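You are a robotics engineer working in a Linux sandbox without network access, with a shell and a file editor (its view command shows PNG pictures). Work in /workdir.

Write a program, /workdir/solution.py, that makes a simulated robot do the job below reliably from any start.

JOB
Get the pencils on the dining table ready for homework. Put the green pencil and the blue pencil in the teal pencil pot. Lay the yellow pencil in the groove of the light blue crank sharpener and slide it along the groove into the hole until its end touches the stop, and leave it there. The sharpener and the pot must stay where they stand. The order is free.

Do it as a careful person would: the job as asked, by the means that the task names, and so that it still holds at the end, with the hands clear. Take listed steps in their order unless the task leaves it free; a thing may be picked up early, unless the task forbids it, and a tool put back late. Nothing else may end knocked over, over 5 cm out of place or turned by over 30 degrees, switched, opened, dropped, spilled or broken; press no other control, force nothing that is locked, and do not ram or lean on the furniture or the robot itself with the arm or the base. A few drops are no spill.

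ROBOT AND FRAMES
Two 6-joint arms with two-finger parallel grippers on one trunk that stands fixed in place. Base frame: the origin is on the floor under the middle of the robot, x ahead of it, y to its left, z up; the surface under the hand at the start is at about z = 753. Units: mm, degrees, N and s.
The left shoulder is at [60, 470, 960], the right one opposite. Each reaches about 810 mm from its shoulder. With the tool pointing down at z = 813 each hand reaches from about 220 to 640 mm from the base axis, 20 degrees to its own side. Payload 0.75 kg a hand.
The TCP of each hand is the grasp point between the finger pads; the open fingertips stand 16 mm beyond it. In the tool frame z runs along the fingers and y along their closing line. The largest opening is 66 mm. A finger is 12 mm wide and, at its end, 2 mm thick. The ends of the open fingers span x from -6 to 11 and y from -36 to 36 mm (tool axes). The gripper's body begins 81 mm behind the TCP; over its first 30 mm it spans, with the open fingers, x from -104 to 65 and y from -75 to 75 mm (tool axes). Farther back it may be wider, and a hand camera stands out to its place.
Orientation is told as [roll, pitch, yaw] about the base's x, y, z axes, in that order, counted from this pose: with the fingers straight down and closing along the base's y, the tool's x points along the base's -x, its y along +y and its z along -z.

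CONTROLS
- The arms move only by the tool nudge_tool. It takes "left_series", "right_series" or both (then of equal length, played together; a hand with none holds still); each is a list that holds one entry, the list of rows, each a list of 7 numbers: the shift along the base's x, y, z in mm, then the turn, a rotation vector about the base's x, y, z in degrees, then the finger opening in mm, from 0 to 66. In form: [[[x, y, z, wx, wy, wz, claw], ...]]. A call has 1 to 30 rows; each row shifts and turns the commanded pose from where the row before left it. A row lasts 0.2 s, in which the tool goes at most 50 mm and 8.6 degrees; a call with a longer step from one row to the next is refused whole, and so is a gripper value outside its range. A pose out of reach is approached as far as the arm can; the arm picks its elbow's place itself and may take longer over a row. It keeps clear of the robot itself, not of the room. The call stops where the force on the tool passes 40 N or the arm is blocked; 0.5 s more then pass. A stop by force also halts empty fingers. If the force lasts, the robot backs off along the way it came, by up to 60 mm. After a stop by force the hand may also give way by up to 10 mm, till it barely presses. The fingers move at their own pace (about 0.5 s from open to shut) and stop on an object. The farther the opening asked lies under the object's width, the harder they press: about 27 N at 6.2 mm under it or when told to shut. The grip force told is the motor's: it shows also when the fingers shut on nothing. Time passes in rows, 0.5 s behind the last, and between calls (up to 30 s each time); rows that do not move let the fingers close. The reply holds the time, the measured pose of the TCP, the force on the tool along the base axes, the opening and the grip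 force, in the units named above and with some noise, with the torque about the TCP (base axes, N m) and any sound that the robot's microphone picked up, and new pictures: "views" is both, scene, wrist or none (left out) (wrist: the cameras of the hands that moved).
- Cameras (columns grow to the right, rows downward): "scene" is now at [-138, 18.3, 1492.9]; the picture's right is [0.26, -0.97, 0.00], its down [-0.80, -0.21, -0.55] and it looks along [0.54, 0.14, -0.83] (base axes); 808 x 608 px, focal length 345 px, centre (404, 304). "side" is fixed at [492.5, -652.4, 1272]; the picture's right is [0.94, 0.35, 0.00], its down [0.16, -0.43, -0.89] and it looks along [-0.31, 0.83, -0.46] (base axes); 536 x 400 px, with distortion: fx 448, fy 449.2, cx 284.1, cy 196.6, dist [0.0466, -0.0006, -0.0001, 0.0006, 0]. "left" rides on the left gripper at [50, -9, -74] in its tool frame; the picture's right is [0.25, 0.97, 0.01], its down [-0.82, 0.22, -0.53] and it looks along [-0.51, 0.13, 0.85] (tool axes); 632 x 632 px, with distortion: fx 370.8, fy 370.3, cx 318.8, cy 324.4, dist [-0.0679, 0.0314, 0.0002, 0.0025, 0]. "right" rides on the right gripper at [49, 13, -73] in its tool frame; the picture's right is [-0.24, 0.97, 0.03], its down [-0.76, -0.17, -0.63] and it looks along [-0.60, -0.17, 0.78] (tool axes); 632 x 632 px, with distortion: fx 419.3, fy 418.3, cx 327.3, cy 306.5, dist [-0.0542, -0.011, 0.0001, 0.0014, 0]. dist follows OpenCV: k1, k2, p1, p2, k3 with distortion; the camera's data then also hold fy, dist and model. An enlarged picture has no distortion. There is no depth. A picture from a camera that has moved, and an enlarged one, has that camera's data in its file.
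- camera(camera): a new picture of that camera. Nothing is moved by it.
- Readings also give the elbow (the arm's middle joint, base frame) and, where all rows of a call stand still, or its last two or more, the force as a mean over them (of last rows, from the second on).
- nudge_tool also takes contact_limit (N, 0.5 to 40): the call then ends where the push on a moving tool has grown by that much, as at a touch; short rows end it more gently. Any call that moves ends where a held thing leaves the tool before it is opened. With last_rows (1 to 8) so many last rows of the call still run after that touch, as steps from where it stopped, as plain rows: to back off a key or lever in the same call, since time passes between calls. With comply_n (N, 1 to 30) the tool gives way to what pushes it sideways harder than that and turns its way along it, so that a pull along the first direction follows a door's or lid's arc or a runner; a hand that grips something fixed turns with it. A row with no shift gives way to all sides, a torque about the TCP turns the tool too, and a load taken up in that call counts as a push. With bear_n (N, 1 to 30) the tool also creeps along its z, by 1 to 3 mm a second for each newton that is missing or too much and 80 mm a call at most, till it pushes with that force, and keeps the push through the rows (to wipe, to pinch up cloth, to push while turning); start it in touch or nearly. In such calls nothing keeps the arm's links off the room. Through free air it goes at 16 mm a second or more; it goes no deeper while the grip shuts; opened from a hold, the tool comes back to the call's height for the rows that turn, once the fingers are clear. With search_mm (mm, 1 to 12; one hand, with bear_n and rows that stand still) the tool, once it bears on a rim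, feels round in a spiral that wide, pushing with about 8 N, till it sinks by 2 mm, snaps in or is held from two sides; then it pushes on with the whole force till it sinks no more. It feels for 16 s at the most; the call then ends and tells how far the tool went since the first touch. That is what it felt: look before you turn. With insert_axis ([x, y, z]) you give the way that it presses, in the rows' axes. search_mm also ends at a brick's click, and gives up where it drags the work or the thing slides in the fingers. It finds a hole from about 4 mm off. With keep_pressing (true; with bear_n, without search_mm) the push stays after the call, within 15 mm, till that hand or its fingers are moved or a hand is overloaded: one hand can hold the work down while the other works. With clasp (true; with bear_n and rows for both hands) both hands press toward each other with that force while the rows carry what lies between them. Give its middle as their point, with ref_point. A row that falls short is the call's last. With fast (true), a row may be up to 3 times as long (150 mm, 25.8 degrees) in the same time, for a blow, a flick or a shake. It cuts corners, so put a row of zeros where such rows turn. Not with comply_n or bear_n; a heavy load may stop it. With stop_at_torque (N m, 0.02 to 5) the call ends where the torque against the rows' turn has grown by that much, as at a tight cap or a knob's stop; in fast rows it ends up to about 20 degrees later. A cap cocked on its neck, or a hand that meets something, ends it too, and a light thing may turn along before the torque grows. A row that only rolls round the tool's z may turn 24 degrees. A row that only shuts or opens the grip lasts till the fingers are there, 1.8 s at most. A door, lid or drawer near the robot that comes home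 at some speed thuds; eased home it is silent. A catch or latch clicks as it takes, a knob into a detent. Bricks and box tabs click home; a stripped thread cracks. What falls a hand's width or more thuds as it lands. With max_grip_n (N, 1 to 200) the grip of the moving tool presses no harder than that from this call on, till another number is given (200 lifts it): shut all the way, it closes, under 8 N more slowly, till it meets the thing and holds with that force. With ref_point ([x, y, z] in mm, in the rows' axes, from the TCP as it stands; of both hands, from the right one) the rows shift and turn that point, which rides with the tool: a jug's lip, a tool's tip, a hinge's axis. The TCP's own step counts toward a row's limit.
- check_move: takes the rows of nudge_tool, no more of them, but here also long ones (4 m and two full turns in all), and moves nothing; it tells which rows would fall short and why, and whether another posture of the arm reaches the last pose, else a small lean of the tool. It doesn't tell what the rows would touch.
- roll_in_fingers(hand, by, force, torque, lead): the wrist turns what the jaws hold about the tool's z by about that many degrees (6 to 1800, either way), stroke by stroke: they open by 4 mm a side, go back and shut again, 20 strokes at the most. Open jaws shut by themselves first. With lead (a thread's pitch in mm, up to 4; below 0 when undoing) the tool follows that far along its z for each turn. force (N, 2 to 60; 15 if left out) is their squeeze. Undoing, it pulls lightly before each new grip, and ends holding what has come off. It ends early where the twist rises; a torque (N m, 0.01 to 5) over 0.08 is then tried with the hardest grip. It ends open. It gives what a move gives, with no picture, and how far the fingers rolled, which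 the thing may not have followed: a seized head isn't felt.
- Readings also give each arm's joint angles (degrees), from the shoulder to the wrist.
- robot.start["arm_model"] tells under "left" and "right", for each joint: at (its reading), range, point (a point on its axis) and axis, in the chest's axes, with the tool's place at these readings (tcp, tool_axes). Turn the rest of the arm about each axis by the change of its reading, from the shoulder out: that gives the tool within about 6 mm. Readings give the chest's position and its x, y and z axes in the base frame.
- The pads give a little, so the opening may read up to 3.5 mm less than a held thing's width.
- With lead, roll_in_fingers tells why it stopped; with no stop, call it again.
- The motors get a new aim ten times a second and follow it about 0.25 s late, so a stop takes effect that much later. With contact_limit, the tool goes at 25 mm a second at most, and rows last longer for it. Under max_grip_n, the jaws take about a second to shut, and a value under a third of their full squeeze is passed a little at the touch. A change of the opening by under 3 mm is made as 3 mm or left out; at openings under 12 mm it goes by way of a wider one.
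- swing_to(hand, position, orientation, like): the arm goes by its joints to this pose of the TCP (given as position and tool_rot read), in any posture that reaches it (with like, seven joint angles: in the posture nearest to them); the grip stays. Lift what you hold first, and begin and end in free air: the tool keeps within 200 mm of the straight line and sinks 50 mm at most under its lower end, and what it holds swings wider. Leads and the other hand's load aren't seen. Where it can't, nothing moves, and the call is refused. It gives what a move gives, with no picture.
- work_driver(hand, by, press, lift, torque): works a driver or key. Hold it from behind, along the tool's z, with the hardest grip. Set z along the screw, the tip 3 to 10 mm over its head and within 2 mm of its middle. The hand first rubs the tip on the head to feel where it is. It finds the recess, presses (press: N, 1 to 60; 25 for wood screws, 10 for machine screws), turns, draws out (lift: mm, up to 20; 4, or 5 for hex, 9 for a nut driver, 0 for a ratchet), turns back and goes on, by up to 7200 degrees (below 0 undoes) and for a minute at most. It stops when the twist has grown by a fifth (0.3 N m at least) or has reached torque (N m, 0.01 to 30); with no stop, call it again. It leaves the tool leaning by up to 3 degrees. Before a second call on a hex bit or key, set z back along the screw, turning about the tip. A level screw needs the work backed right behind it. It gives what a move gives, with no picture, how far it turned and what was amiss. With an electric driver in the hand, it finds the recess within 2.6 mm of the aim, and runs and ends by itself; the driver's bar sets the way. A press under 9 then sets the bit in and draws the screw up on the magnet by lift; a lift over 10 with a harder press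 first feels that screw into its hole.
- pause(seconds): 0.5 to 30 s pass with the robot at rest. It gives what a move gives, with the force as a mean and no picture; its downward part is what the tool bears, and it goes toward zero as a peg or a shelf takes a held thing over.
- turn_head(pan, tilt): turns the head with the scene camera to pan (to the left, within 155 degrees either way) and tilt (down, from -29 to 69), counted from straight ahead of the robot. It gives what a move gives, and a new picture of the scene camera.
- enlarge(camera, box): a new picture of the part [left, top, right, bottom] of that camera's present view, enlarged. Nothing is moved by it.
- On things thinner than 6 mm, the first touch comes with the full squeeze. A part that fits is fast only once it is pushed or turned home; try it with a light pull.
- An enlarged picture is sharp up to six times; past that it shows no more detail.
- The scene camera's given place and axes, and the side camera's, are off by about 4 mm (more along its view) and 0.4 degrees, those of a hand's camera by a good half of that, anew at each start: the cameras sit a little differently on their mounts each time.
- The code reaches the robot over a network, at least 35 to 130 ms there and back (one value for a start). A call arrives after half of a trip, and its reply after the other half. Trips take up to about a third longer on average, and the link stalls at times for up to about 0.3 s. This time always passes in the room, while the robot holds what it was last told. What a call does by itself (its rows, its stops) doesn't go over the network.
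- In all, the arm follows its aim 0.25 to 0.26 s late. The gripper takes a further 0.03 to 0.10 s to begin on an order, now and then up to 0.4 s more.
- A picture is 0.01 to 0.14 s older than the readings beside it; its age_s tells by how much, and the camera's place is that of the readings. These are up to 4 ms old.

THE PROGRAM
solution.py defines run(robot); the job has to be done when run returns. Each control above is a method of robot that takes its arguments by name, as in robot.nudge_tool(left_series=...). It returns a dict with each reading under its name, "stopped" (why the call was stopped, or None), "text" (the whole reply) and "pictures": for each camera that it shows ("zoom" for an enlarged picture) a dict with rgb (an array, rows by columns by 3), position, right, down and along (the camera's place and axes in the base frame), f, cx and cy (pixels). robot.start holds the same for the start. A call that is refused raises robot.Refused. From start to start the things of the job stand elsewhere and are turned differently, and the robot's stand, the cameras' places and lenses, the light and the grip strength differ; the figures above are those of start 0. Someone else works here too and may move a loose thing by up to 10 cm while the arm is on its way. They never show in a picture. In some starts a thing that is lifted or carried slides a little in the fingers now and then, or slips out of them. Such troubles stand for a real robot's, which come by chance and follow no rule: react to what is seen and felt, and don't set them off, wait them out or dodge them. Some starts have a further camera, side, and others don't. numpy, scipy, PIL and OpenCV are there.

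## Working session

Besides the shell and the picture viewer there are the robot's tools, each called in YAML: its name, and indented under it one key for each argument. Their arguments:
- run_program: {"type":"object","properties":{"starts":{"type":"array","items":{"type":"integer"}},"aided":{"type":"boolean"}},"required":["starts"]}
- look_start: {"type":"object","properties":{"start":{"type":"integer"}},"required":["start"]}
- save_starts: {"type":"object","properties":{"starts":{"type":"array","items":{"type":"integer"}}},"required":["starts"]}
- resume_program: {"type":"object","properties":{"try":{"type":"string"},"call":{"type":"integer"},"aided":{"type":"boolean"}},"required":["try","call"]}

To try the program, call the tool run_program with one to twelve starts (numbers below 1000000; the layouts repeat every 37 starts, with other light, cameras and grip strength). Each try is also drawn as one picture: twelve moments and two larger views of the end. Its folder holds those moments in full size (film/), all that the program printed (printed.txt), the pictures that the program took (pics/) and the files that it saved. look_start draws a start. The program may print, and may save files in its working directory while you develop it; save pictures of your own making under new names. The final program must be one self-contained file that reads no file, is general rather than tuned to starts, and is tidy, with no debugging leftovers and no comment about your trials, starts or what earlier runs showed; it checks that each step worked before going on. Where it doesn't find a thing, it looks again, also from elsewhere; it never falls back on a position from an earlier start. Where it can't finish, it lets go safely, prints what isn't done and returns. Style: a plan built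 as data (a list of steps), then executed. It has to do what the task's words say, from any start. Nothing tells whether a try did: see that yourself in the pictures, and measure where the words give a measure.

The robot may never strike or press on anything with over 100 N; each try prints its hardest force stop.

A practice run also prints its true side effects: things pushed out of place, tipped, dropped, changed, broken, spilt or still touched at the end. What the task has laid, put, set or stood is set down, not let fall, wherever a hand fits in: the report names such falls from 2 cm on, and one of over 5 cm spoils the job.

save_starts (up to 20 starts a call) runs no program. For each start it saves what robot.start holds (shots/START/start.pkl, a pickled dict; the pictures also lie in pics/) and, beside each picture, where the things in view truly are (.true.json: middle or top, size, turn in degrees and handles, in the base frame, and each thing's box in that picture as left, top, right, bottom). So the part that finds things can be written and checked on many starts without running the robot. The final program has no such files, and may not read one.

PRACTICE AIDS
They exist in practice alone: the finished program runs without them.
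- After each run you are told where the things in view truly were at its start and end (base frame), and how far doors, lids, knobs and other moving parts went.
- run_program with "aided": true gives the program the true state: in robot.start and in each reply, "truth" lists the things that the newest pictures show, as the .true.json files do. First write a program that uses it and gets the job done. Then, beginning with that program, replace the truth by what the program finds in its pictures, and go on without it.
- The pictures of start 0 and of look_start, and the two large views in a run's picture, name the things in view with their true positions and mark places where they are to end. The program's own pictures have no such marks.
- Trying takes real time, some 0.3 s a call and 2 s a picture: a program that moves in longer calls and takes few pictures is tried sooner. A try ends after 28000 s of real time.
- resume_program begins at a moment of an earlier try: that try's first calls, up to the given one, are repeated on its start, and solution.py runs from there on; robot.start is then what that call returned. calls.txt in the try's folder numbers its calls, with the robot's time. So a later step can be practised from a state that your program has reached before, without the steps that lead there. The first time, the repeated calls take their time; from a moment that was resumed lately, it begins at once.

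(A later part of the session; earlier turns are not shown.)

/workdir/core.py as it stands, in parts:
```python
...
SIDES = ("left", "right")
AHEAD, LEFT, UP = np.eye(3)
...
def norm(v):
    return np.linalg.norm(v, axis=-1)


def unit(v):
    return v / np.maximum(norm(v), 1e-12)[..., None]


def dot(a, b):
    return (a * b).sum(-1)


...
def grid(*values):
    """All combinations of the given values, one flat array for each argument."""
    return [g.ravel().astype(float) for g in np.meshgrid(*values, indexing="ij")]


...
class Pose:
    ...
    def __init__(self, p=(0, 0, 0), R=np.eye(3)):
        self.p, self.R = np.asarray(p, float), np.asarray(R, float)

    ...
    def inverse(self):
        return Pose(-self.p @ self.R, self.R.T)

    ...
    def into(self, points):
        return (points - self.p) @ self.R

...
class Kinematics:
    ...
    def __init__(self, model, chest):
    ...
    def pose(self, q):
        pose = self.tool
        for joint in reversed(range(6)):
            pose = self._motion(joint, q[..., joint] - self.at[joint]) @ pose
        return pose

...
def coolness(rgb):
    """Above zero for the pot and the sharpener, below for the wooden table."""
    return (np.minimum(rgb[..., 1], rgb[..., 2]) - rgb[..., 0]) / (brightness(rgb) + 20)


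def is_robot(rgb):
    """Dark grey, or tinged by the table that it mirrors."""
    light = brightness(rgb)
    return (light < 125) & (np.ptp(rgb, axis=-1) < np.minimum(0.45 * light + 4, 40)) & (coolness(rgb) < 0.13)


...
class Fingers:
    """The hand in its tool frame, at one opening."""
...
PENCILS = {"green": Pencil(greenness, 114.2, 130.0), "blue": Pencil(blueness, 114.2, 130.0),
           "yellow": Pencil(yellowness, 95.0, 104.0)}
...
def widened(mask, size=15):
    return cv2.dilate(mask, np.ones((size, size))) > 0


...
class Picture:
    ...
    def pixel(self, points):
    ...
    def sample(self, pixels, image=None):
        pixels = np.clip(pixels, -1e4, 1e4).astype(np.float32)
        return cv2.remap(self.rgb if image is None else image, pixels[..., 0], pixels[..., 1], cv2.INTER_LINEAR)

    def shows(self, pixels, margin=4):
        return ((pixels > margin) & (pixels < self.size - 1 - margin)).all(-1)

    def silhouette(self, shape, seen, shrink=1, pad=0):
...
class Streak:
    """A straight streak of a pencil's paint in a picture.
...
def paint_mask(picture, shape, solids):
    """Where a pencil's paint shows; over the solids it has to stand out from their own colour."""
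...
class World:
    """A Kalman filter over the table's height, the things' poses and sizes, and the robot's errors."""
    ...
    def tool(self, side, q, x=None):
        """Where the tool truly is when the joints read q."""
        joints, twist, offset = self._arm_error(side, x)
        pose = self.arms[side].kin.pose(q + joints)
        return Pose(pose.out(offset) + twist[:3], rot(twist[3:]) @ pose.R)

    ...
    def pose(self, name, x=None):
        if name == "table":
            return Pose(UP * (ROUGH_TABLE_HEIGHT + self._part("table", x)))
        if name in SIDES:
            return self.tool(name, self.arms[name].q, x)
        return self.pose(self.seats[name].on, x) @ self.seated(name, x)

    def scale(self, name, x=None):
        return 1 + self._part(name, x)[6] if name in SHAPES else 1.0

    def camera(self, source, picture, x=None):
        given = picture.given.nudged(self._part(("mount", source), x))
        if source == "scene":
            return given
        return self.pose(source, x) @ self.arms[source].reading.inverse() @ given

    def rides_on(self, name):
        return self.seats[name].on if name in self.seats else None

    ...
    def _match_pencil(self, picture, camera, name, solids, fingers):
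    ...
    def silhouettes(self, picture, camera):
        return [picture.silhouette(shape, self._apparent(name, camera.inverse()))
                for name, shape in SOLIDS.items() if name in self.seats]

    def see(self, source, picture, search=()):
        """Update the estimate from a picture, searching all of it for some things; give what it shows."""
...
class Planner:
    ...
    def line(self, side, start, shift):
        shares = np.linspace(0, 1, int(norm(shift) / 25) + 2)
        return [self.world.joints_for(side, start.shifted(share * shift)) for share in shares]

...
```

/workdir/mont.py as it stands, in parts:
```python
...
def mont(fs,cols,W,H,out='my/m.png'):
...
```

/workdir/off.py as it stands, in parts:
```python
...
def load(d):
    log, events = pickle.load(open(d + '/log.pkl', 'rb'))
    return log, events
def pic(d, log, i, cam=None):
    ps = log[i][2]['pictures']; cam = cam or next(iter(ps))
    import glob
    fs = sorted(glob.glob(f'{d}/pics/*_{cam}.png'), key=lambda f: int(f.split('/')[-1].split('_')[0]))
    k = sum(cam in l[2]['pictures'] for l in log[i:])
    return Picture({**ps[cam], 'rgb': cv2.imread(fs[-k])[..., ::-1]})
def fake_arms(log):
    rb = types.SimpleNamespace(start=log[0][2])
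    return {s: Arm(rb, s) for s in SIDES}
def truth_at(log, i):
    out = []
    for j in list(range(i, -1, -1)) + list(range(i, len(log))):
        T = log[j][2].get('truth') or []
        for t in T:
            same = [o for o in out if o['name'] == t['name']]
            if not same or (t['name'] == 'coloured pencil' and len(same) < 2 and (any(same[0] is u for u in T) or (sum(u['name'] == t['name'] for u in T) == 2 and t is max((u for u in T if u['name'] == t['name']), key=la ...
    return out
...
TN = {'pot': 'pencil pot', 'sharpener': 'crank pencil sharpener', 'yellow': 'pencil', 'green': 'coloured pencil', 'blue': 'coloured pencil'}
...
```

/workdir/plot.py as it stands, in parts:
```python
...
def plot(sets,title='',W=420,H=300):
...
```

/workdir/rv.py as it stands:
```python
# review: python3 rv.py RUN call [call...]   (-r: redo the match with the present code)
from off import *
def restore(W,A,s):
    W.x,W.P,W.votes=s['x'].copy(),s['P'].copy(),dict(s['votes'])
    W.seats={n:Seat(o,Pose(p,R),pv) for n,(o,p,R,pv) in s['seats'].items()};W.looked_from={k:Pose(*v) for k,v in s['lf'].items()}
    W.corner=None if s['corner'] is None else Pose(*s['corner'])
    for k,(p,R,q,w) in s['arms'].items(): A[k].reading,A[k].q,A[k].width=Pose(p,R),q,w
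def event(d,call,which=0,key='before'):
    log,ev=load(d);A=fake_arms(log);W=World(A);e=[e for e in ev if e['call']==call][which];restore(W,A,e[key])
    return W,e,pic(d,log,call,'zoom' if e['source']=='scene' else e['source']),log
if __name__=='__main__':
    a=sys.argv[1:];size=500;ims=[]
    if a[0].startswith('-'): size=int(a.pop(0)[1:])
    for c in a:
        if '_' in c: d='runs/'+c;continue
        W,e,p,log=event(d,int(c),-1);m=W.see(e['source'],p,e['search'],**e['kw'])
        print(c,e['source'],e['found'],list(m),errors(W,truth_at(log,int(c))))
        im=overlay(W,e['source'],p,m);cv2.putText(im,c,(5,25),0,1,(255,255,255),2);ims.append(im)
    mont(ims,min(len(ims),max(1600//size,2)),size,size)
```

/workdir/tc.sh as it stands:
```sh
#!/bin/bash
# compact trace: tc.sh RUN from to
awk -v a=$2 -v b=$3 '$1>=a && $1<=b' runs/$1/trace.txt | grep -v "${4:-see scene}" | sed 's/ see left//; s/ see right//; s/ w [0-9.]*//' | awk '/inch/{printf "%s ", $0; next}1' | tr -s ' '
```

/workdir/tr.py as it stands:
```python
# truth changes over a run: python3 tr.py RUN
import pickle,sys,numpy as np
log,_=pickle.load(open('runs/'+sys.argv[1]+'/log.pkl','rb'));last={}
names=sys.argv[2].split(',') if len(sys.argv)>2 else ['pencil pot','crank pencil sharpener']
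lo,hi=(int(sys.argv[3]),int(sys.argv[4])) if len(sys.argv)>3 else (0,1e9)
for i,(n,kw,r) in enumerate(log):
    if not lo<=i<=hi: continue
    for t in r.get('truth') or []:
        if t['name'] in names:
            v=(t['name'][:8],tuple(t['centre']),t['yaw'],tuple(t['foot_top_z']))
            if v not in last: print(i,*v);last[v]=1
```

View /workdir/my/m.png

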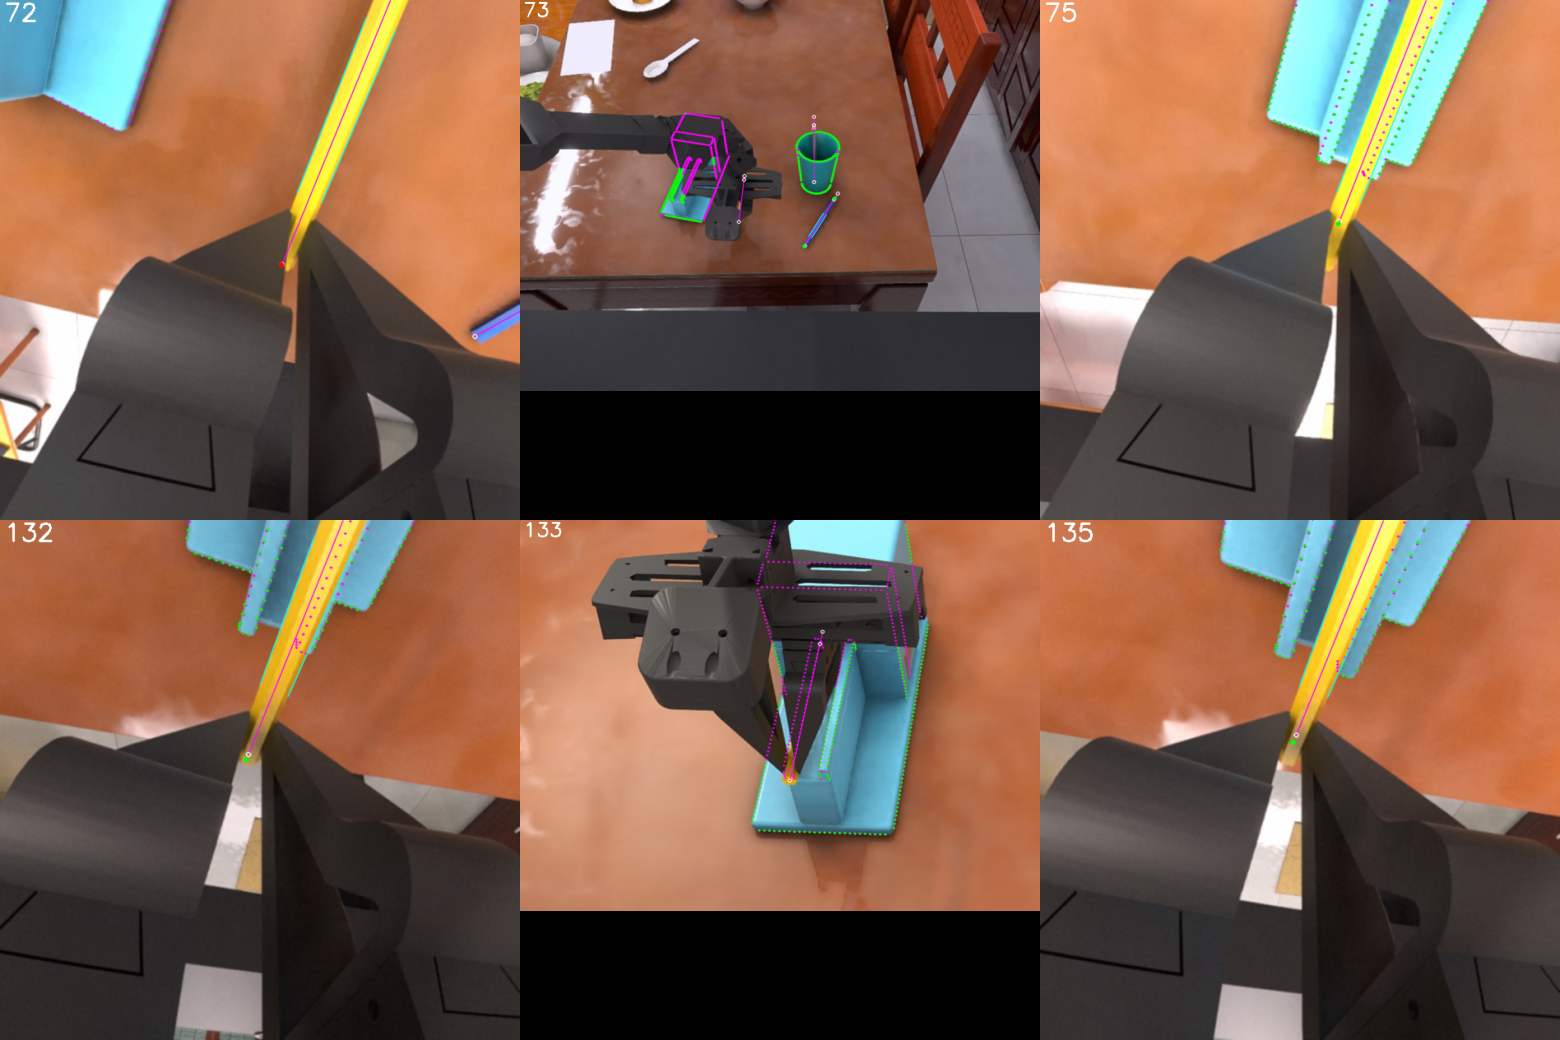

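```bash
cd /workdir && ls runs | tr '\n' ' '; cat > t30.py <<'EOF'
# colour samples of the yellow pencil: paint, cone, table beside
from rv import *
import glob
out={}
for d in sorted(glob.glob('runs/01[4-9]_*')):
    try: log,ev=load(d)
    except Exception: continue
    A=fake_arms(log);W=World(A)
    for e in ev:
        try: restore(W,A,e['after'])
        except Exception: break
        if len(W.x)!=len(World(A).x): break
        if 'yellow' not in e['found']: continue
        p=pic(d,log,e['call'],'zoom' if e['source']=='scene' else e['source'])
        seen=W.camera(e['source'],p).inverse()@W.pose('yellow');sc=W.scale('yellow')
        side=unit(np.cross(seen.R[:,0],seen.out(AHEAD*50)))
        def S(xs,offs):
            pts=np.array([seen.out(AHEAD*x*sc)+side*o for x in xs for o in offs]);px=p.pixel(pts);ok=p.shows(px)
            c=p.sample(px[None])[0];return c[ok&~is_robot(c)]
        k=(d[5:],e['source']);o=out.setdefault(k,dict(paint=[],cone=[],table=[],refl=[]))
        o['paint'].append(S(np.arange(20,90,3),[-2.4,-1.2,0,1.2,2.4]));o['cone'].append(S([97,98,99],[0]))
        t=S(np.arange(5,90,5),[-14,-10,10,14]);o['table'].append(t[coolness(t)<-0.1])
        if W.rides_on('yellow')=='table':
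            t=S(np.arange(5,90,5),[-7,-6,6,7]);o['refl'].append(t[coolness(t)<-0.1])
out={k:{n:np.vstack(v) if v else np.zeros((0,3)) for n,v in o.items()} for k,o in out.items()}
pickle.dump(out,open('my/ycol.pkl','wb'))
print(len(out))
EOF
time python3 t30.py
```

```text
002_start0 003_start0 004_start0 005_start1 005_start2 005_start3 006_start3 007_start3 008_start4 008_start5 008_start6 008_start7 009_start0 009_start1 009_start11 009_start12 009_start2 009_start3 009_start5 009_start9 010_start3 011_start3 012_start3 013_start3 014_start2 014_start3 015_start2 016_start2 017_start0 017_start1 017_start11 017_start12 017_start8 017_start9 018_start1 018_start10 018_start12 018_start4 018_start5 018_start6 018_start7 018_start9 43
real	0m43.235s
user	0m42.359s
sys	0m0.647s
```

```bash
cd /workdir && cat > t31.py <<'EOF'
import pickle,numpy as np,matplotlib
matplotlib.use('Agg');import matplotlib.pyplot as plt
out=pickle.load(open('my/ycol.pkl','rb'))
ks=[k for k in out if k[0][:3] in('017','018')][:36]
fig,ax=plt.subplots(6,6,figsize=(16,13))
for a,k in zip(ax.ravel(),ks):
    for n,c in (('table','brown'),('refl','r'),('paint','gold'),('cone','b')):
        v=out[k][n];m=v.max(1)+15 if len(v) else 1
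        if len(v): a.plot(np.abs(v[:,0]-v[:,1])/m,(np.minimum(v[:,0],v[:,1])-v[:,2])/m,'.',c=c,ms=2)
    a.set_xlim(0,.6);a.set_ylim(0,.9);a.set_title(' '.join(k),fontsize=9);a.plot([0,.6],[.133,.733],'k',lw=.5);a.grid(lw=.3);a.tick_params(labelsize=6)
plt.tight_layout();plt.savefig('my/m.png',dpi=95)
EOF
python3 t31.py 2>&1 | tail -2
```

```text
    import pickle,numpy as np,matplotlib
ModuleNotFoundError: No module named 'matplotlib'
```

```bash
cd /workdir && cat > t31.py <<'EOF'
import pickle,numpy as np,cv2
out=pickle.load(open('my/ycol.pkl','rb'))
ks=[k for k in out if k[0][:3] in('017','018')][:35]
ims=[]
for k in ks:
    im=np.full((250,220,3),255,np.uint8)
    P=lambda x,y:(int(x/.6*219),int(249-y/.9*249))
    for g in np.arange(0,1,.1): cv2.line(im,P(g,0),P(g,1),(225,225,225));cv2.line(im,P(0,g),P(1,g),(225,225,225))
    for n,c in (('table',(40,70,140)),('refl',(0,0,255)),('paint',(0,190,230)),('cone',(255,0,0))):
        v=out[k][n]
        if not len(v): continue
        m=v.max(1)+15
        for x,y in zip(np.abs(v[:,0]-v[:,1])/m,(np.minimum(v[:,0],v[:,1])-v[:,2])/m): cv2.circle(im,P(x,y),1,c,-1)
    cv2.line(im,P(0,.133),P(.6,.733),(0,0,0));cv2.putText(im,' '.join(k),(3,14),0,.45,(0,0,0));cv2.rectangle(im,(0,0),(219,249),(0,0,0));ims.append(im)
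while len(ims)%7: ims.append(ims[0]*0)
cv2.imwrite('my/m.png',np.vstack([np.hstack(ims[i:i+7]) for i in range(0,len(ims),7)]))
EOF
python3 t31.py 2>&1 | tail -2
```

```text
(no output)
```

View /workdir/my/m.png

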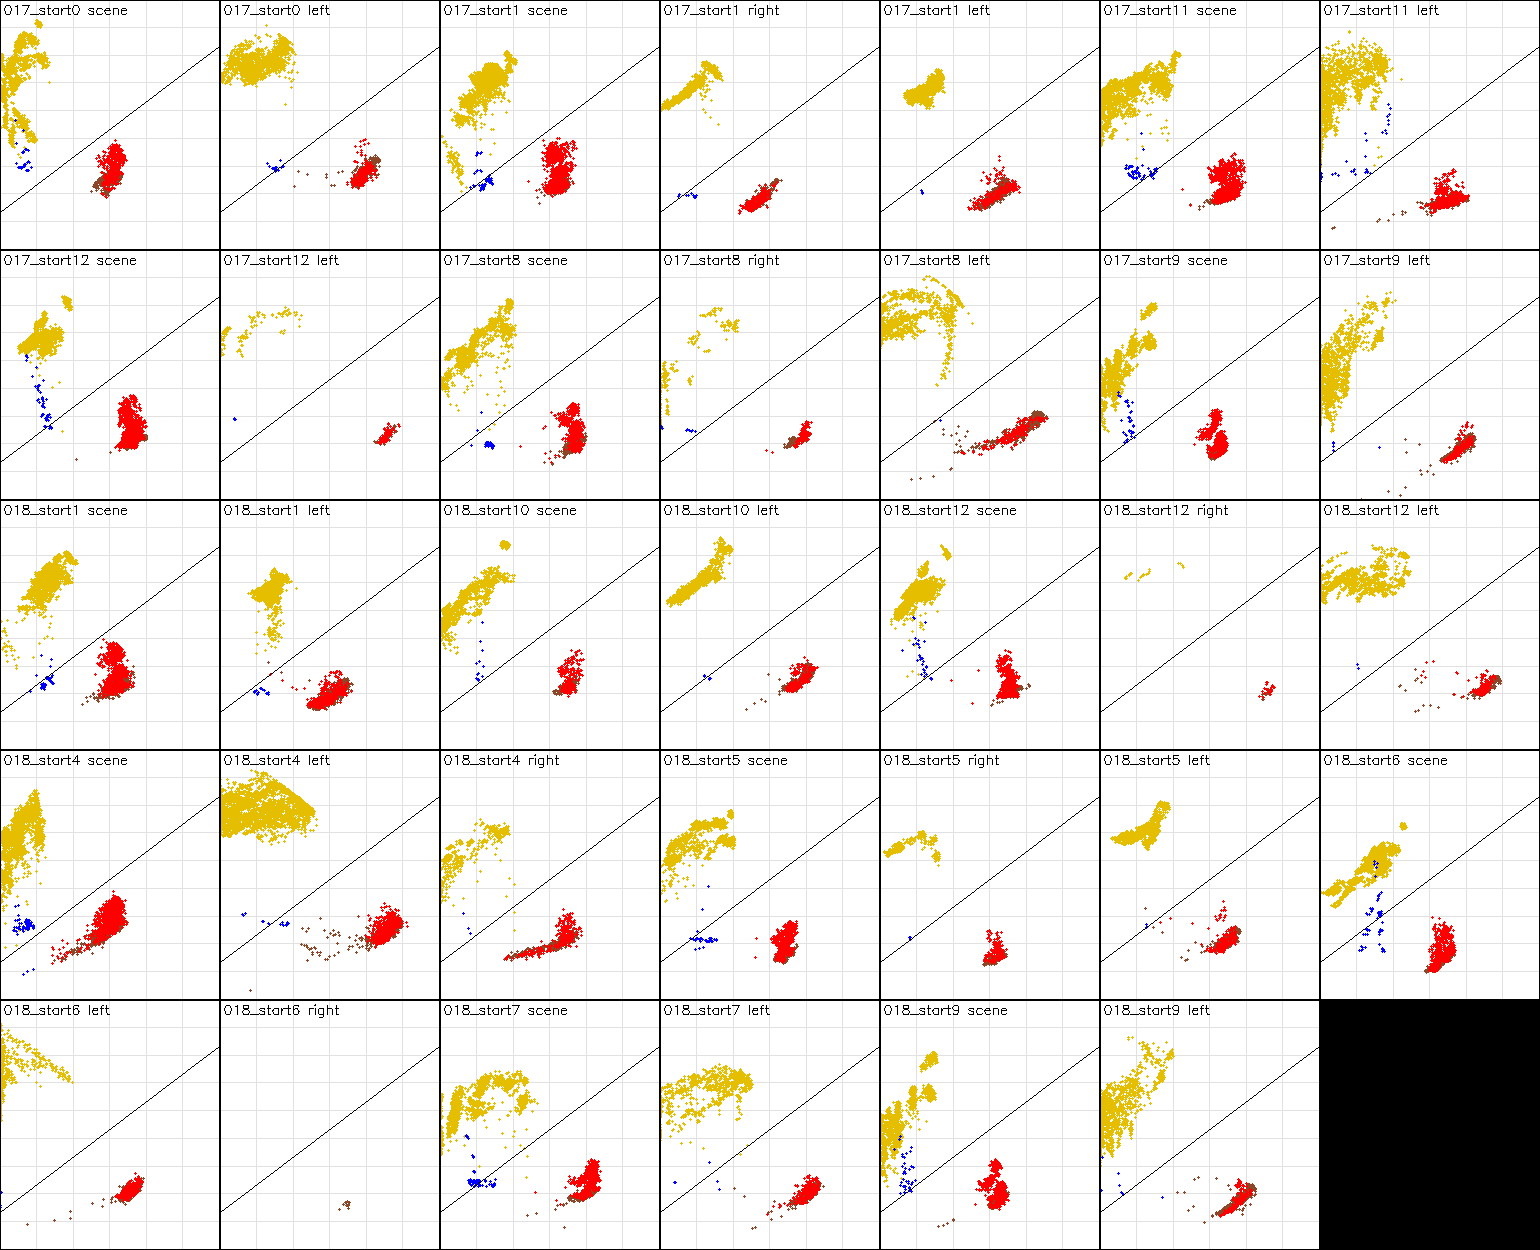

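```bash
cd /workdir && cat > t32.py <<'EOF'
# streak debug: RUN:CALL:name
from rv import *
ims=[]
for a in sys.argv[1:]:
    run,c,name=a.split(':');W,e,p,log=event('runs/'+run,int(c),-1);cam=W.camera(e['source'],p);shape=PENCILS[name]
    rec=[]
    def tr(frame,ev,arg):
        if frame.f_code is Streak.__init__.__code__:
            def loc(f,ev,arg):
                if ev=='return': rec.append((f.f_lineno,dict(f.f_locals)))
                return loc
            return loc
    sys.settrace(tr);m=W.see(e['source'],p,e['search']);sys.settrace(None)
    im=np.ascontiguousarray(p.rgb[...,::-1].clip(0,255).astype(np.uint8));pm=paint_mask(p,shape,W.silhouettes(p,cam))
    g=cv2.cvtColor(((shape.paint(p.rgb)+.4)*180).clip(0,255).astype(np.uint8),cv2.COLOR_GRAY2BGR);cs,_=cv2.findContours(pm,1,1);cv2.drawContours(g,cs,-1,(0,0,255),1)
    print(a,list(m))
    for ln,L in rec:
        if L['shape'] is not shape: continue
        print('  line',open('core.py').read().split('\n')[ln-2].strip()[:70],'area',L['blob'].sum(),'half %.1f'%L['half'],'clean',L['clean'].sum() if 'clean' in L else None,getattr(L['self'],'open',''),getattr(L['self'],'wood',''))
        if 'edge' in L:
            for q in L['at'](L['s'],L['edge'])[0][::3]: cv2.circle(im,tuple(int(v) for v in q),1,(255,0,0),-1)
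            for l in L['lines']:
                q=L['at'](L['s'],np.polyval(l,L['s']))[0]
                for v,c in zip(q,L['clean']): im[int(np.clip(v[1],0,im.shape[0]-1)),int(np.clip(v[0],0,im.shape[1]-1))]=(0,160,0) if c else (0,0,255)
    ims+=[im,g]
mont(ims,min(4,len(ims)),*(2*[630 if len(ims)<=2 else 480]))
EOF
python3 t32.py 018_start6:96:yellow 018_start7:155:yellow 018_start4:14:blue 018_start7:135:yellow
```

```text
018_start6:96:yellow ['sharpener']
  line self.wood.append(beyond / (max(left, right) + 1) - 1.1) area 6303.0 half 14.8 clean 485 [ True  True] [-0.1  -0.44]
018_start7:155:yellow ['sharpener']
  line self.wood.append(beyond / (max(left, right) + 1) - 1.1) area 6797.0 half 16.4 clean 499 [False  True] [-1.1  -0.25]
018_start4:14:blue ['yellow']
018_start7:135:yellow ['sharpener', 'yellow']
  line self.wood.append(beyond / (max(left, right) + 1) - 1.1) area 12288.0 half 30.0 clean 478 [False  True] [-1.1  1.2]
```

View /workdir/my/m.png

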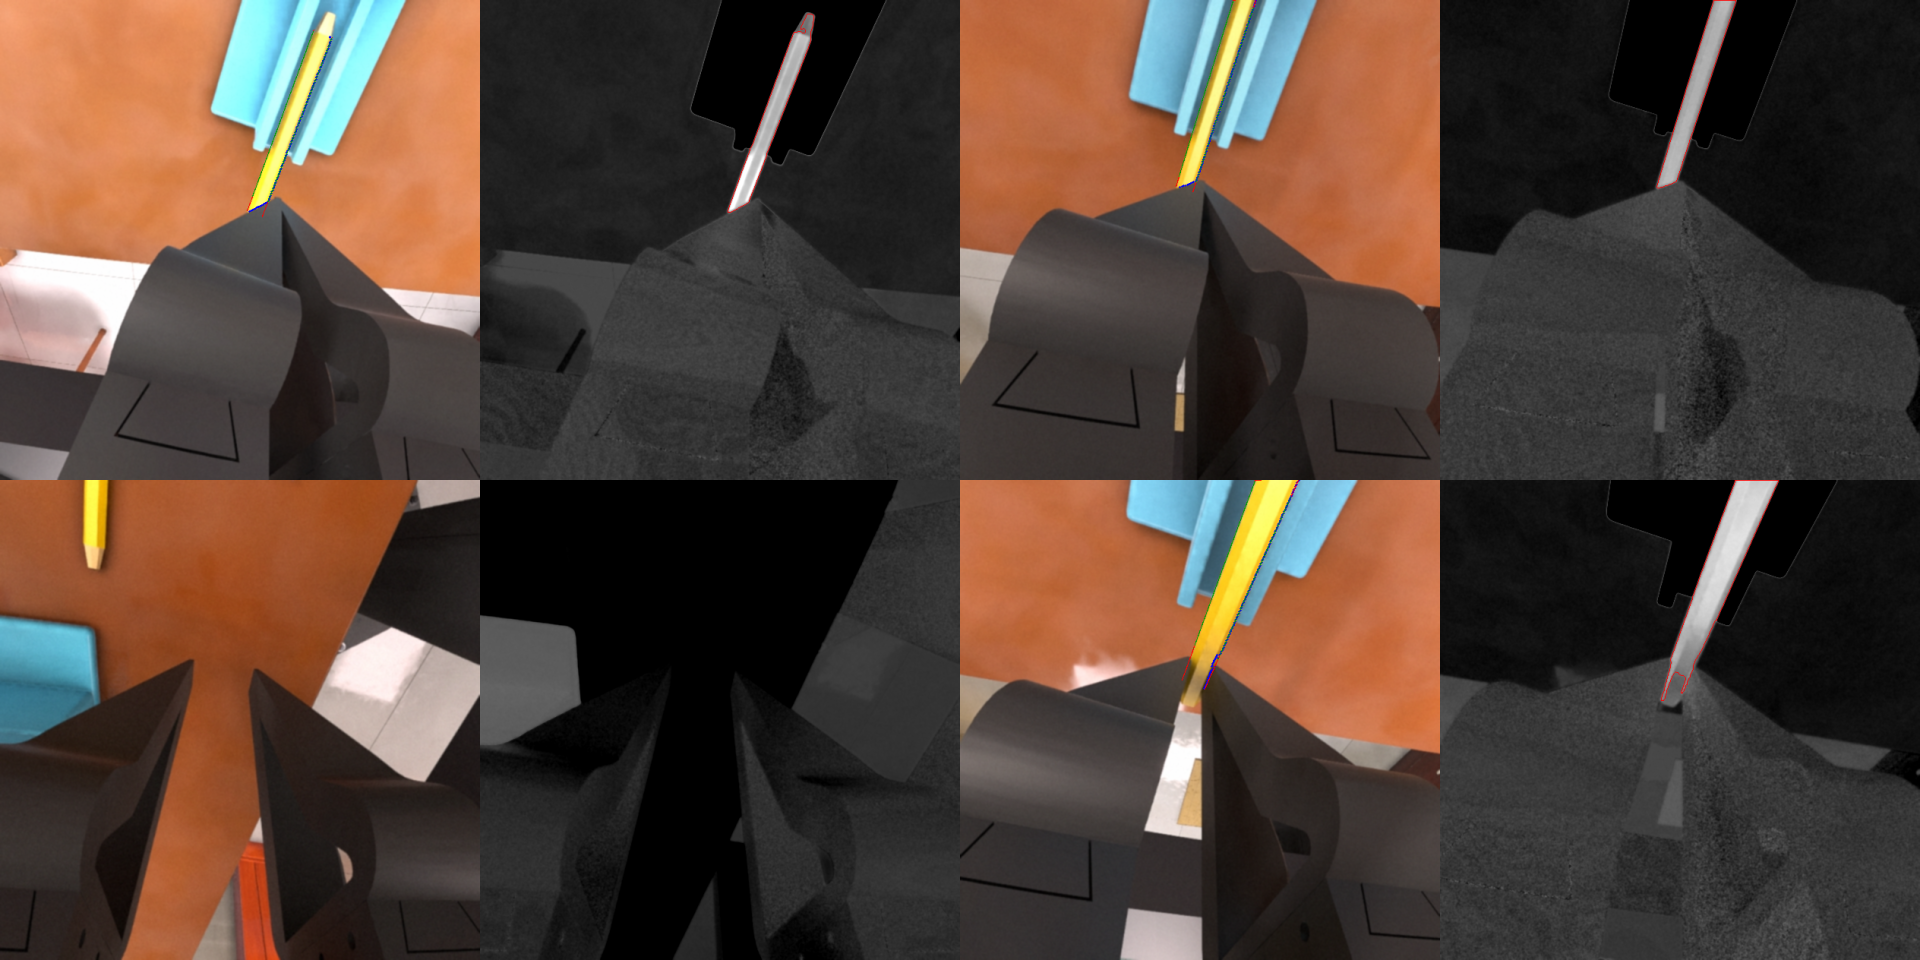

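```bash
cd /workdir && ./tc.sh 018_start4 100 121;  ./tc.sh 018_start4 150 168; ./tc.sh 018_start4 200 212; python3 tr.py 018_start4 pencil 100 121; echo;  python3 tr.py 018_start4 pencil 150 168; echo; ./tc.sh 018_start7 45 62
```

```text
100 py tipz 12.9 y [11.7 -0.7 12.5]
100 lower_to left
101 inch [-0.6 0.3 -7.6] miss [-0.3 -0.9 -0.8] 102 inch [ 0.3 0.9 -4.2] miss [-0.1 -1.5 1.1] 103 inch [ 0.1 1.5 -1.1] miss [-0.2 -0.9 -0.1] 103 -> tipz 0.1 y [11. 0.1 -0.3]
106 py tipz 32.1 y in hand [11. 0.1 -0.4] pitch -14.3 yaw -0.0
106 put_down yellow sharpener
109 sy tipz 84.9 y in hand [10.7 -0.1 -0.8] pitch -15.0 yaw -0.0 ends [-108.5 -0.6 87. ] [-4.5 0.1 87.2]
111 inch [ -0.1 0.4 -16.8] miss [ 1.5 -1.1 -0. ] 112 sy tipz 68.2 y in hand [-5.4 -0.1 -0. ] pitch -12.9 yaw -0.0 ends [-91.1 -1.3 69.3] [12.8 -1.9 65.6]
113 inch [-18.2 0.2 -2.2] miss [-1.1 2.1 -4.8] 114 sy tipz 60.9 y in hand [-6.9 0. -0.4] pitch -13.6 yaw -0.1 ends [-108.3 2.2 62.5] [-4.3 2.3 63.4]
115 inch [-0. -2.3 2.8] miss [-0.4 2.4 -1.5] 116 sy tipz 62.1 y in hand [-6.9 0.1 -0.6] pitch -13.7 yaw -0.1 ends [-108.8 2.2 63.8] [-4.8 1.9 64.1]
117 inch [ 0.4 -2.3 0.4] miss [ 0.8 -1.1 1.6] 118 sy tipz 64.1 y in hand [-7.1 0.1 -0.7] pitch -13.6 yaw -0.1 ends [-107.6 -1.4 66. ] [-3.6 -1.8 66.4]
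119 inch [-1. 1.1 -1.7] miss [ 0.4 -2.3 0.6] 120 sy tipz 62.9 y in hand [-7.2 0.1 -0.9] pitch -13.4 yaw -0.1 ends [-108.2 -2.6 64.9] [-4.2 -2.5 64.7]
120 TROUBLE the yellow pencil does not come in line with its place
120 let_go
150 inch [ 0.5 -1.2 -2. ] miss [0.4 0.2 0.1] 150 -> tipz 0.3 y [12.1 0.5 -2.7]
153 sy tipz 30.5 y in hand [12.1 -0.1 -2.4] pitch 5.1 yaw 0.1
153 put_down yellow sharpener
157 sy tipz 83.1 y in hand [10. -0.2 -3.2] pitch 20.9 yaw -0.3 ends [-106.5 -0.8 89.3] [-6.4 0.4 61.2]
160 sy tipz 81.5 y in hand [ 9.8 -0.2 -3.9] pitch 20.8 yaw -0.4 ends [-109.4 -0.2 87.3] [-5.4 -0.9 84. ]
162 inch [ 0.4 0. -16.8] miss [-0.7 -0.3 -1.9] 163 sy tipz 63.0 y in hand [ 9.9 -0.2 -3.8] pitch 21.3 yaw -0.3 ends [-109.9 -1. 68.6] [-5.9 -1.5 67.8]
164 inch [ 1.1 0.8 -1.2] miss [-0.2 -0.4 -0.2] 165 sy tipz 61.6 y in hand [ 9.9 -0.2 -4. ] pitch 21.5 yaw -0.3 ends [-108.9 -0.4 67.4] [-4.9 -0.9 66.7]
165 lower_to left
166 inch [ 0.1 0.3 -8.5] miss [-0.1 -0.7 -0.4] 167 inch [ 0.1 0.7 -5. ] miss [ 0.5 -1.7 4.2] 167 -> tipz 51.9 y in hand [ 9.9 -0.2 -4. ] pitch 21.5 yaw -0.3 ends [-108.3 -2. 57.7] [-4.3 -1.9 58.4]
167 TROUBLE something holds the yellow pencil up
167 let_go
201 y tipz 31.1 y in hand [10.7 -0. -2. ] pitch 14.7 yaw 0.2
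201 put_down yellow sharpener
204 sy tipz 81.9 y in hand [10.8 -0. -2.1] pitch 14.9 yaw 0.3 ends [-109. -1.5 85.2] [-5. -2.2 84.7]
206 inch [ 0.7 2.1 -13. ] miss [ 0.1 -0.5 1. ] 207 sy tipz 69.6 y in hand [11.6 0.4 -0.5] pitch 14.6 yaw -0.1 ends [-108.9 -0.5 71.4] [-4.9 -0.6 71.5]
207 lower_to left
208 inch [ 0.2 0.4 -10.7] miss [0. 0.5 0.5] 209 inch [-0. -0.5 -7.7] miss [ 0.4 -0.1 -0.7] 209 -> tipz 51.1 y in hand [11.6 0.4 -0.5] pitch 14.6 yaw -0.1 ends [-108.3 -0.3 52.8] [-4.3 0.1 52.9]
211 survey
100 pencil (352.0, 6.0, 749.0) 88.0 (746.0, 753.0)
104 pencil (344.0, 7.0, 751.0) 98.0 (746.0, 756.0)
105 pencil (346.0, 8.0, 782.0) 98.0 (777.0, 788.0)
108 pencil (378.0, 121.0, 830.0) 3.0 (823.0, 837.0)
111 pencil (379.0, 120.0, 813.0) 3.0 (806.0, 820.0)
113 pencil (361.0, 122.0, 807.0) 3.0 (802.0, 812.0)
115 pencil (360.0, 122.0, 808.0) 3.0 (803.0, 814.0)
117 pencil (362.0, 119.0, 810.0) 3.0 (805.0, 816.0)
119 pencil (361.0, 118.0, 809.0) 3.0 (804.0, 815.0)
121 pencil (363.0, 119.0, 844.0) 3.0 (839.0, 849.0)

150 pencil (288.0, 111.0, 749.0) -90.0 (746.0, 753.0)
151 pencil (288.0, 111.0, 749.0) -91.0 (746.0, 753.0)
152 pencil (287.0, 111.0, 780.0) -91.0 (776.0, 783.0)
155 pencil (297.0, 169.0, 836.0) 115.0 (807.0, 865.0)
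156 pencil (375.0, 120.0, 815.0) 4.0 (796.0, 835.0)
159 pencil (375.0, 120.0, 824.0) 2.0 (817.0, 832.0)
162 pencil (375.0, 120.0, 807.0) 3.0 (801.0, 813.0)
164 pencil (375.0, 120.0, 806.0) 3.0 (800.0, 812.0)
166 pencil (376.0, 120.0, 799.0) 3.0 (796.0, 803.0)
167 pencil (376.0, 119.0, 800.0) 3.0 (794.0, 807.0)
168 pencil (376.0, 120.0, 835.0) 4.0 (829.0, 842.0)

45 g tipz 46.0 g [11.2 -1.2 43.6]
46 inch [ -0.9 1.2 -21.8] miss [-0.5 -0.6 -1.4] 47 g tipz 22.7 g [11.1 0.3 20.2]
48 inch [ 0.5 0.7 -11.5] miss [-0.9 1.1 -0.1] 49 g tipz 11.1 g [12.7 1. 8.6]
49 lower_to right
50 inch [ 0.9 -1.1 -6.5] miss [-0.2 0.1 -0.9] 51 inch [ 0.2 0. -3.4] miss [-0.2 -0.4 2.3] 52 inch [ 0.2 0.4 -2.3] miss [ 0.2 -0.3 2.3] 52 -> tipz 2.5 g [11.7 -0.5 0.1]
55 g tipz 36.0 g in hand [12.8 -0.3 0.8] pitch 12.1 yaw 0.4
55 put_down green pot
59 sg tipz 222.8 g in hand [ 5.9 0.8 -1.7] pitch 56.0 yaw -0.3 ends [ 4.7 19.9 231.5] [ 20.6 73.8 114.3]
60 TROUBLE the green pencil has no place in reach
60 let_go
62 put_down green table
```

```bash
cd /workdir && cat > t33.py <<'EOF'
# in-hand history: true centre in the estimated tool frame (gauge removed), apparent width
from rv import *
import glob
for d in sorted(sum([glob.glob('runs/'+a+'*') for a in sys.argv[1:]],[])):
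    log,ev=load(d);A=fake_arms(log);W=World(A);last=None
    for e in ev:
        restore(W,A,e['after'])
        held=[n for n in PENCILS if W.rides_on(n) in SIDES]
        if not held: last=None;continue
        n=held[0];side=W.rides_on(n)
        if e['source']!=side: continue
        T=truth_at(log,e['call']);ref='sharpener' if n=='yellow' else 'pot'
        t=[t for t in T if t['name']==TN[ref]][0];gauge=W.pose(ref).p-np.r_[t['centre'][:2],t['foot_top_z'][0]]
        est=W.pose(n).out(PENCILS[n].MIDDLE*W.scale(n));ts=[np.array(t['centre'])+gauge for t in log[e['call']][2]['truth'] if t['name']==TN[n]]
        if not ts: continue
        c=min(ts,key=lambda c:norm(c-est));tool=W.pose(side)
        p=pic(d,log,e['call'],side);cam=W.camera(side,p);seen=cam.inverse()@W.pose(n)
        fingers=widened(p.silhouette(Fingers(A[side].width),cam.inverse()@tool),41)
        s=W._match_pencil(p,cam,n,W.silhouettes(p,cam),fingers);w='-'
        if s: a=dot(unit(np.cross(s.sides,seen.R[:,0])),seen.p);w='%.2f'%np.abs(a[0]-a[1]).mean()
        if last!=n: print();print(d[5:],e['call'],n[0],side[0],'w%.1f'%A[side].width,end=' ');last=n
        v=tool.into(c);u=tool.into(est)-v
        print('(%.0f %.0f|%+.0f %+.0f|%s)'%(v[0],v[2],u[0],u[2],w),end='')
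EOF
python3 t33.py 017 018
```

```text
017_start0 23 b r w6.2 (44 24|+0 +0|8.08)(46 25|-1 -1|7.89)(46 25|-1 +0|7.98)
017_start0 57 y l w6.2 (35 26|-0 -0|8.10)(34 26|-0 +0|8.02)(34 26|+0 -0|8.17)
017_start0 127 g r w6.2 (20 14|+0 +1|8.03)(20 14|+0 +1|8.05)(20 15|+0 +0|8.05)
017_start0 160 g r w6.2 (44 23|+0 +1|7.98)(46 26|-2 -1|7.86)(46 25|-1 -1|7.86)
017_start1 23 g r w6.2 (47 24|-2 +0|8.13)(50 21|-4 +4|8.09)(49 20|-3 +4|8.07)
017_start1 55 b r w6.2 (47 24|-2 +0|8.13)(43 34|-5 -0|8.00)(40 39|-3 -5|7.85)(41 37|+0 +1|7.96)
017_start1 94 y r w6.2 (39 26|+1 +1|8.05)(39 27|+2 +0|8.06)(40 27|-0 -0|8.06)
017_start1 129 y l w6.2 (44 17|+0 +1|8.08)(42 24|+1 -0|7.93)(41 24|+2 +0|7.90)(42 24|+2 +0|7.96)
017_start11 24 g l w6.1 (39 41|-1 -0|7.95)(38 40|+0 -0|7.77)(37 40|+1 +1|7.78)
017_start11 58 b l w6.1 (46 23|-0 +1|8.12)(46 24|-0 -0|7.94)(45 24|+0 +0|7.92)
017_start11 90 y l w6.1 (41 15|+1 +0|8.21)(43 14|+8 +0|8.24)(43 14|+7 +0|8.22)(42 14|+5 -0|8.12)
017_start11 140 y l w6.1 (41 4|+1 +1|8.06)(42 5|-0 -0|7.97)(42 5|+0 +0|8.08)
017_start12 26 b l w6.2 (46 15|-0 +0|8.22)(49 14|-3 +1|8.08)(49 14|-3 +2|8.10)
017_start12 78 g r w6.2 (45 16|+1 -2|7.80)(47 13|-1 +1|7.82)(47 13|-1 +1|7.82)
017_start8 26 b r w6.2 (45 25|-1 -0|8.16)(49 24|-5 -0|8.06)(48 24|-4 -0|8.06)
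017_start8 62 g r w6.2 (56 14|-1 +1|8.17)(60 15|-4 -0|8.02)(58 15|-1 -1|8.02)
017_start8 96 y l w6.2 (42 5|-1 +3|8.22)(43 8|-1 -1|8.02)(42 7|-0 +0|8.05)
017_start9 25 g r w6.2 (44 25|+0 -0|8.13)(50 21|-6 +4|7.53)(44 32|+0 -7|7.54)
017_start9 59 b r w6.2 (44 24|+0 +0|8.05)(46 24|-2 -1|7.94)(47 26|-2 -2|7.92)
017_start9 94 y l w6.2 (42 26|-0 +0|8.15)(43 27|-0 -1|8.05)(43 27|-1 -1|8.15)(43 26|-1 -0|8.18)
018_start1 23 g r w6.2 (45 24|-1 -0|8.10)(47 21|-3 +4|8.09)(47 21|-3 +3|8.08)
018_start1 56 b r w6.2 (46 24|-1 -0|8.05)(45 21|-0 +3|8.05)(46 21|-1 +3|8.08)
018_start1 91 y l w6.2 (19 29|+1 +2|8.20)(19 30|+1 +0|8.11)(19 31|+0 +0|8.14)
018_start1 123 y l w6.2 (45 17|-1 +1|8.11)(44 21|+1 -3|7.83)(43 21|+1 -2|7.94)
018_start10 23 y l w6.1 (44 17|+0 +1|7.90)(45 19|-1 -1|7.79)(45 19|-1 -1|7.96)
018_start10 97 b r w6.1 (45 14|+0 +1|7.97)(44 17|+1 -1|7.79)(44 17|+1 -1|7.80)
018_start10 129 g r w6.1 (55 27|+1 -1|7.81)(55 29|+0 -2|7.93)(57 28|-3 -0|7.97)
018_start12 23 b r w6.2 (47 14|-1 -0|8.00)(49 15|-3 -0|8.07)(47 15|-1 -1|8.05)
018_start12 70 y l w6.2 (41 34|-0 +1|8.16)(42 35|-1 +0|8.10)(41 36|+0 -1|8.16)
018_start12 140 g r w6.2 (22 15|-2 +0|8.02)(21 15|-1 +1|8.05)(22 15|-0 +0|8.07)
018_start12 175 g r w6.2 (46 24|-0 +1|8.00)(46 25|-0 +0|7.96)(46 25|-1 +0|7.97)
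018_start4 40 g r w6.3 (48 14|-1 -0|7.88)(47 13|+0 +1|7.72)(48 14|-1 +0|7.75)
018_start4 73 b r w6.3 (44 23|+2 +0|7.95)(45 26|+0 -2|7.75)(45 26|+0 -1|7.85)
018_start4 106 y l w6.3 (43 4|-1 +3|8.31)(44 9|-1 -3|7.79)(44 9|+15 -5|8.09)(45 9|+16 -6|8.06)(44 9|+16 -6|8.01)(45 9|+15 -6|7.94)(45 9|+16 -6|7.95)(46 10|+0 -2|7.86)(45 10|+0 -1|8.00)
018_start4 153 y l w6.3 (43 18|+0 +1|8.14)(40 36|+3 -6|7.71)(40 36|+4 -7|7.58)(40 35|+4 -6|7.67)(39 35|+4 -6|7.71)(41 31|+9 -2|7.76)(41 31|+3 -3|7.83)(41 30|+4 -3|7.79)
018_start4 201 y l w6.3 (43 26|+0 -0|8.16)(43 26|+0 +0|8.05)(43 27|-1 +0|8.23)
018_start5 23 b r w6.1 (42 33|+0 +0|7.98)(42 31|+1 +2|7.97)(41 31|+1 +1|7.92)
018_start5 55 g r w6.1 (44 24|-1 +0|7.85)(44 23|+0 +1|7.80)(43 23|+1 +2|7.81)
018_start5 87 y l w6.1 (43 26|-0 +0|8.17)(43 25|-0 +1|8.13)(43 26|-0 -0|8.21)
018_start6 23 g r w6.2 (44 24|+0 -0|8.05)(44 27|-0 -3|7.82)(44 28|-0 -4|7.84)
018_start6 72 y l w6.2 (43 20|-1 -2|7.80)(42 24|+16 +2|7.75)(42 24|+16 +2|7.81)(41 24|+16 +2|7.86)
018_start6 132 b r w6.2 (54 29|+1 -2|7.87)(54 32|+1 -5|7.54)(54 31|+1 -4|7.56)
018_start7 23 b r w6.2 (44 26|+1 +0|8.26)(46 23|-2 +3|8.25)(46 24|-1 +1|8.08)
018_start7 55 g r w6.2 (56 28|-2 +1|8.23)(37 68|+0 -3|7.39)(33 71|+4 -2|7.73)(36 70|+1 -1|7.80)
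018_start7 96 g l w6.2 (43 26|-1 -0|8.21)(49 25|-6 +1|8.06)(49 24|-6 +2|8.05)
018_start7 128 y l w6.2 (46 4|-2 +1|8.00)(44 4|-0 +0|8.01)(45 4|+7 -2|8.07)(44 4|+7 -2|8.01)(45 4|+5 -2|8.00)(45 4|+6 -2|8.04)
018_start9 26 g r w6.2 (44 25|+0 -0|8.13)(46 24|-2 +0|8.03)(46 24|-2 +0|8.04)
018_start9 62 b r w6.2 (43 34|-1 -0|8.18)(44 38|-1 -4|7.77)(44 39|-1 -5|7.77)
018_start9 97 y l w6.2 (40 33|-0 +1|8.19)(40 34|-0 -0|8.06)(39 35|+1 -1|8.11)
```

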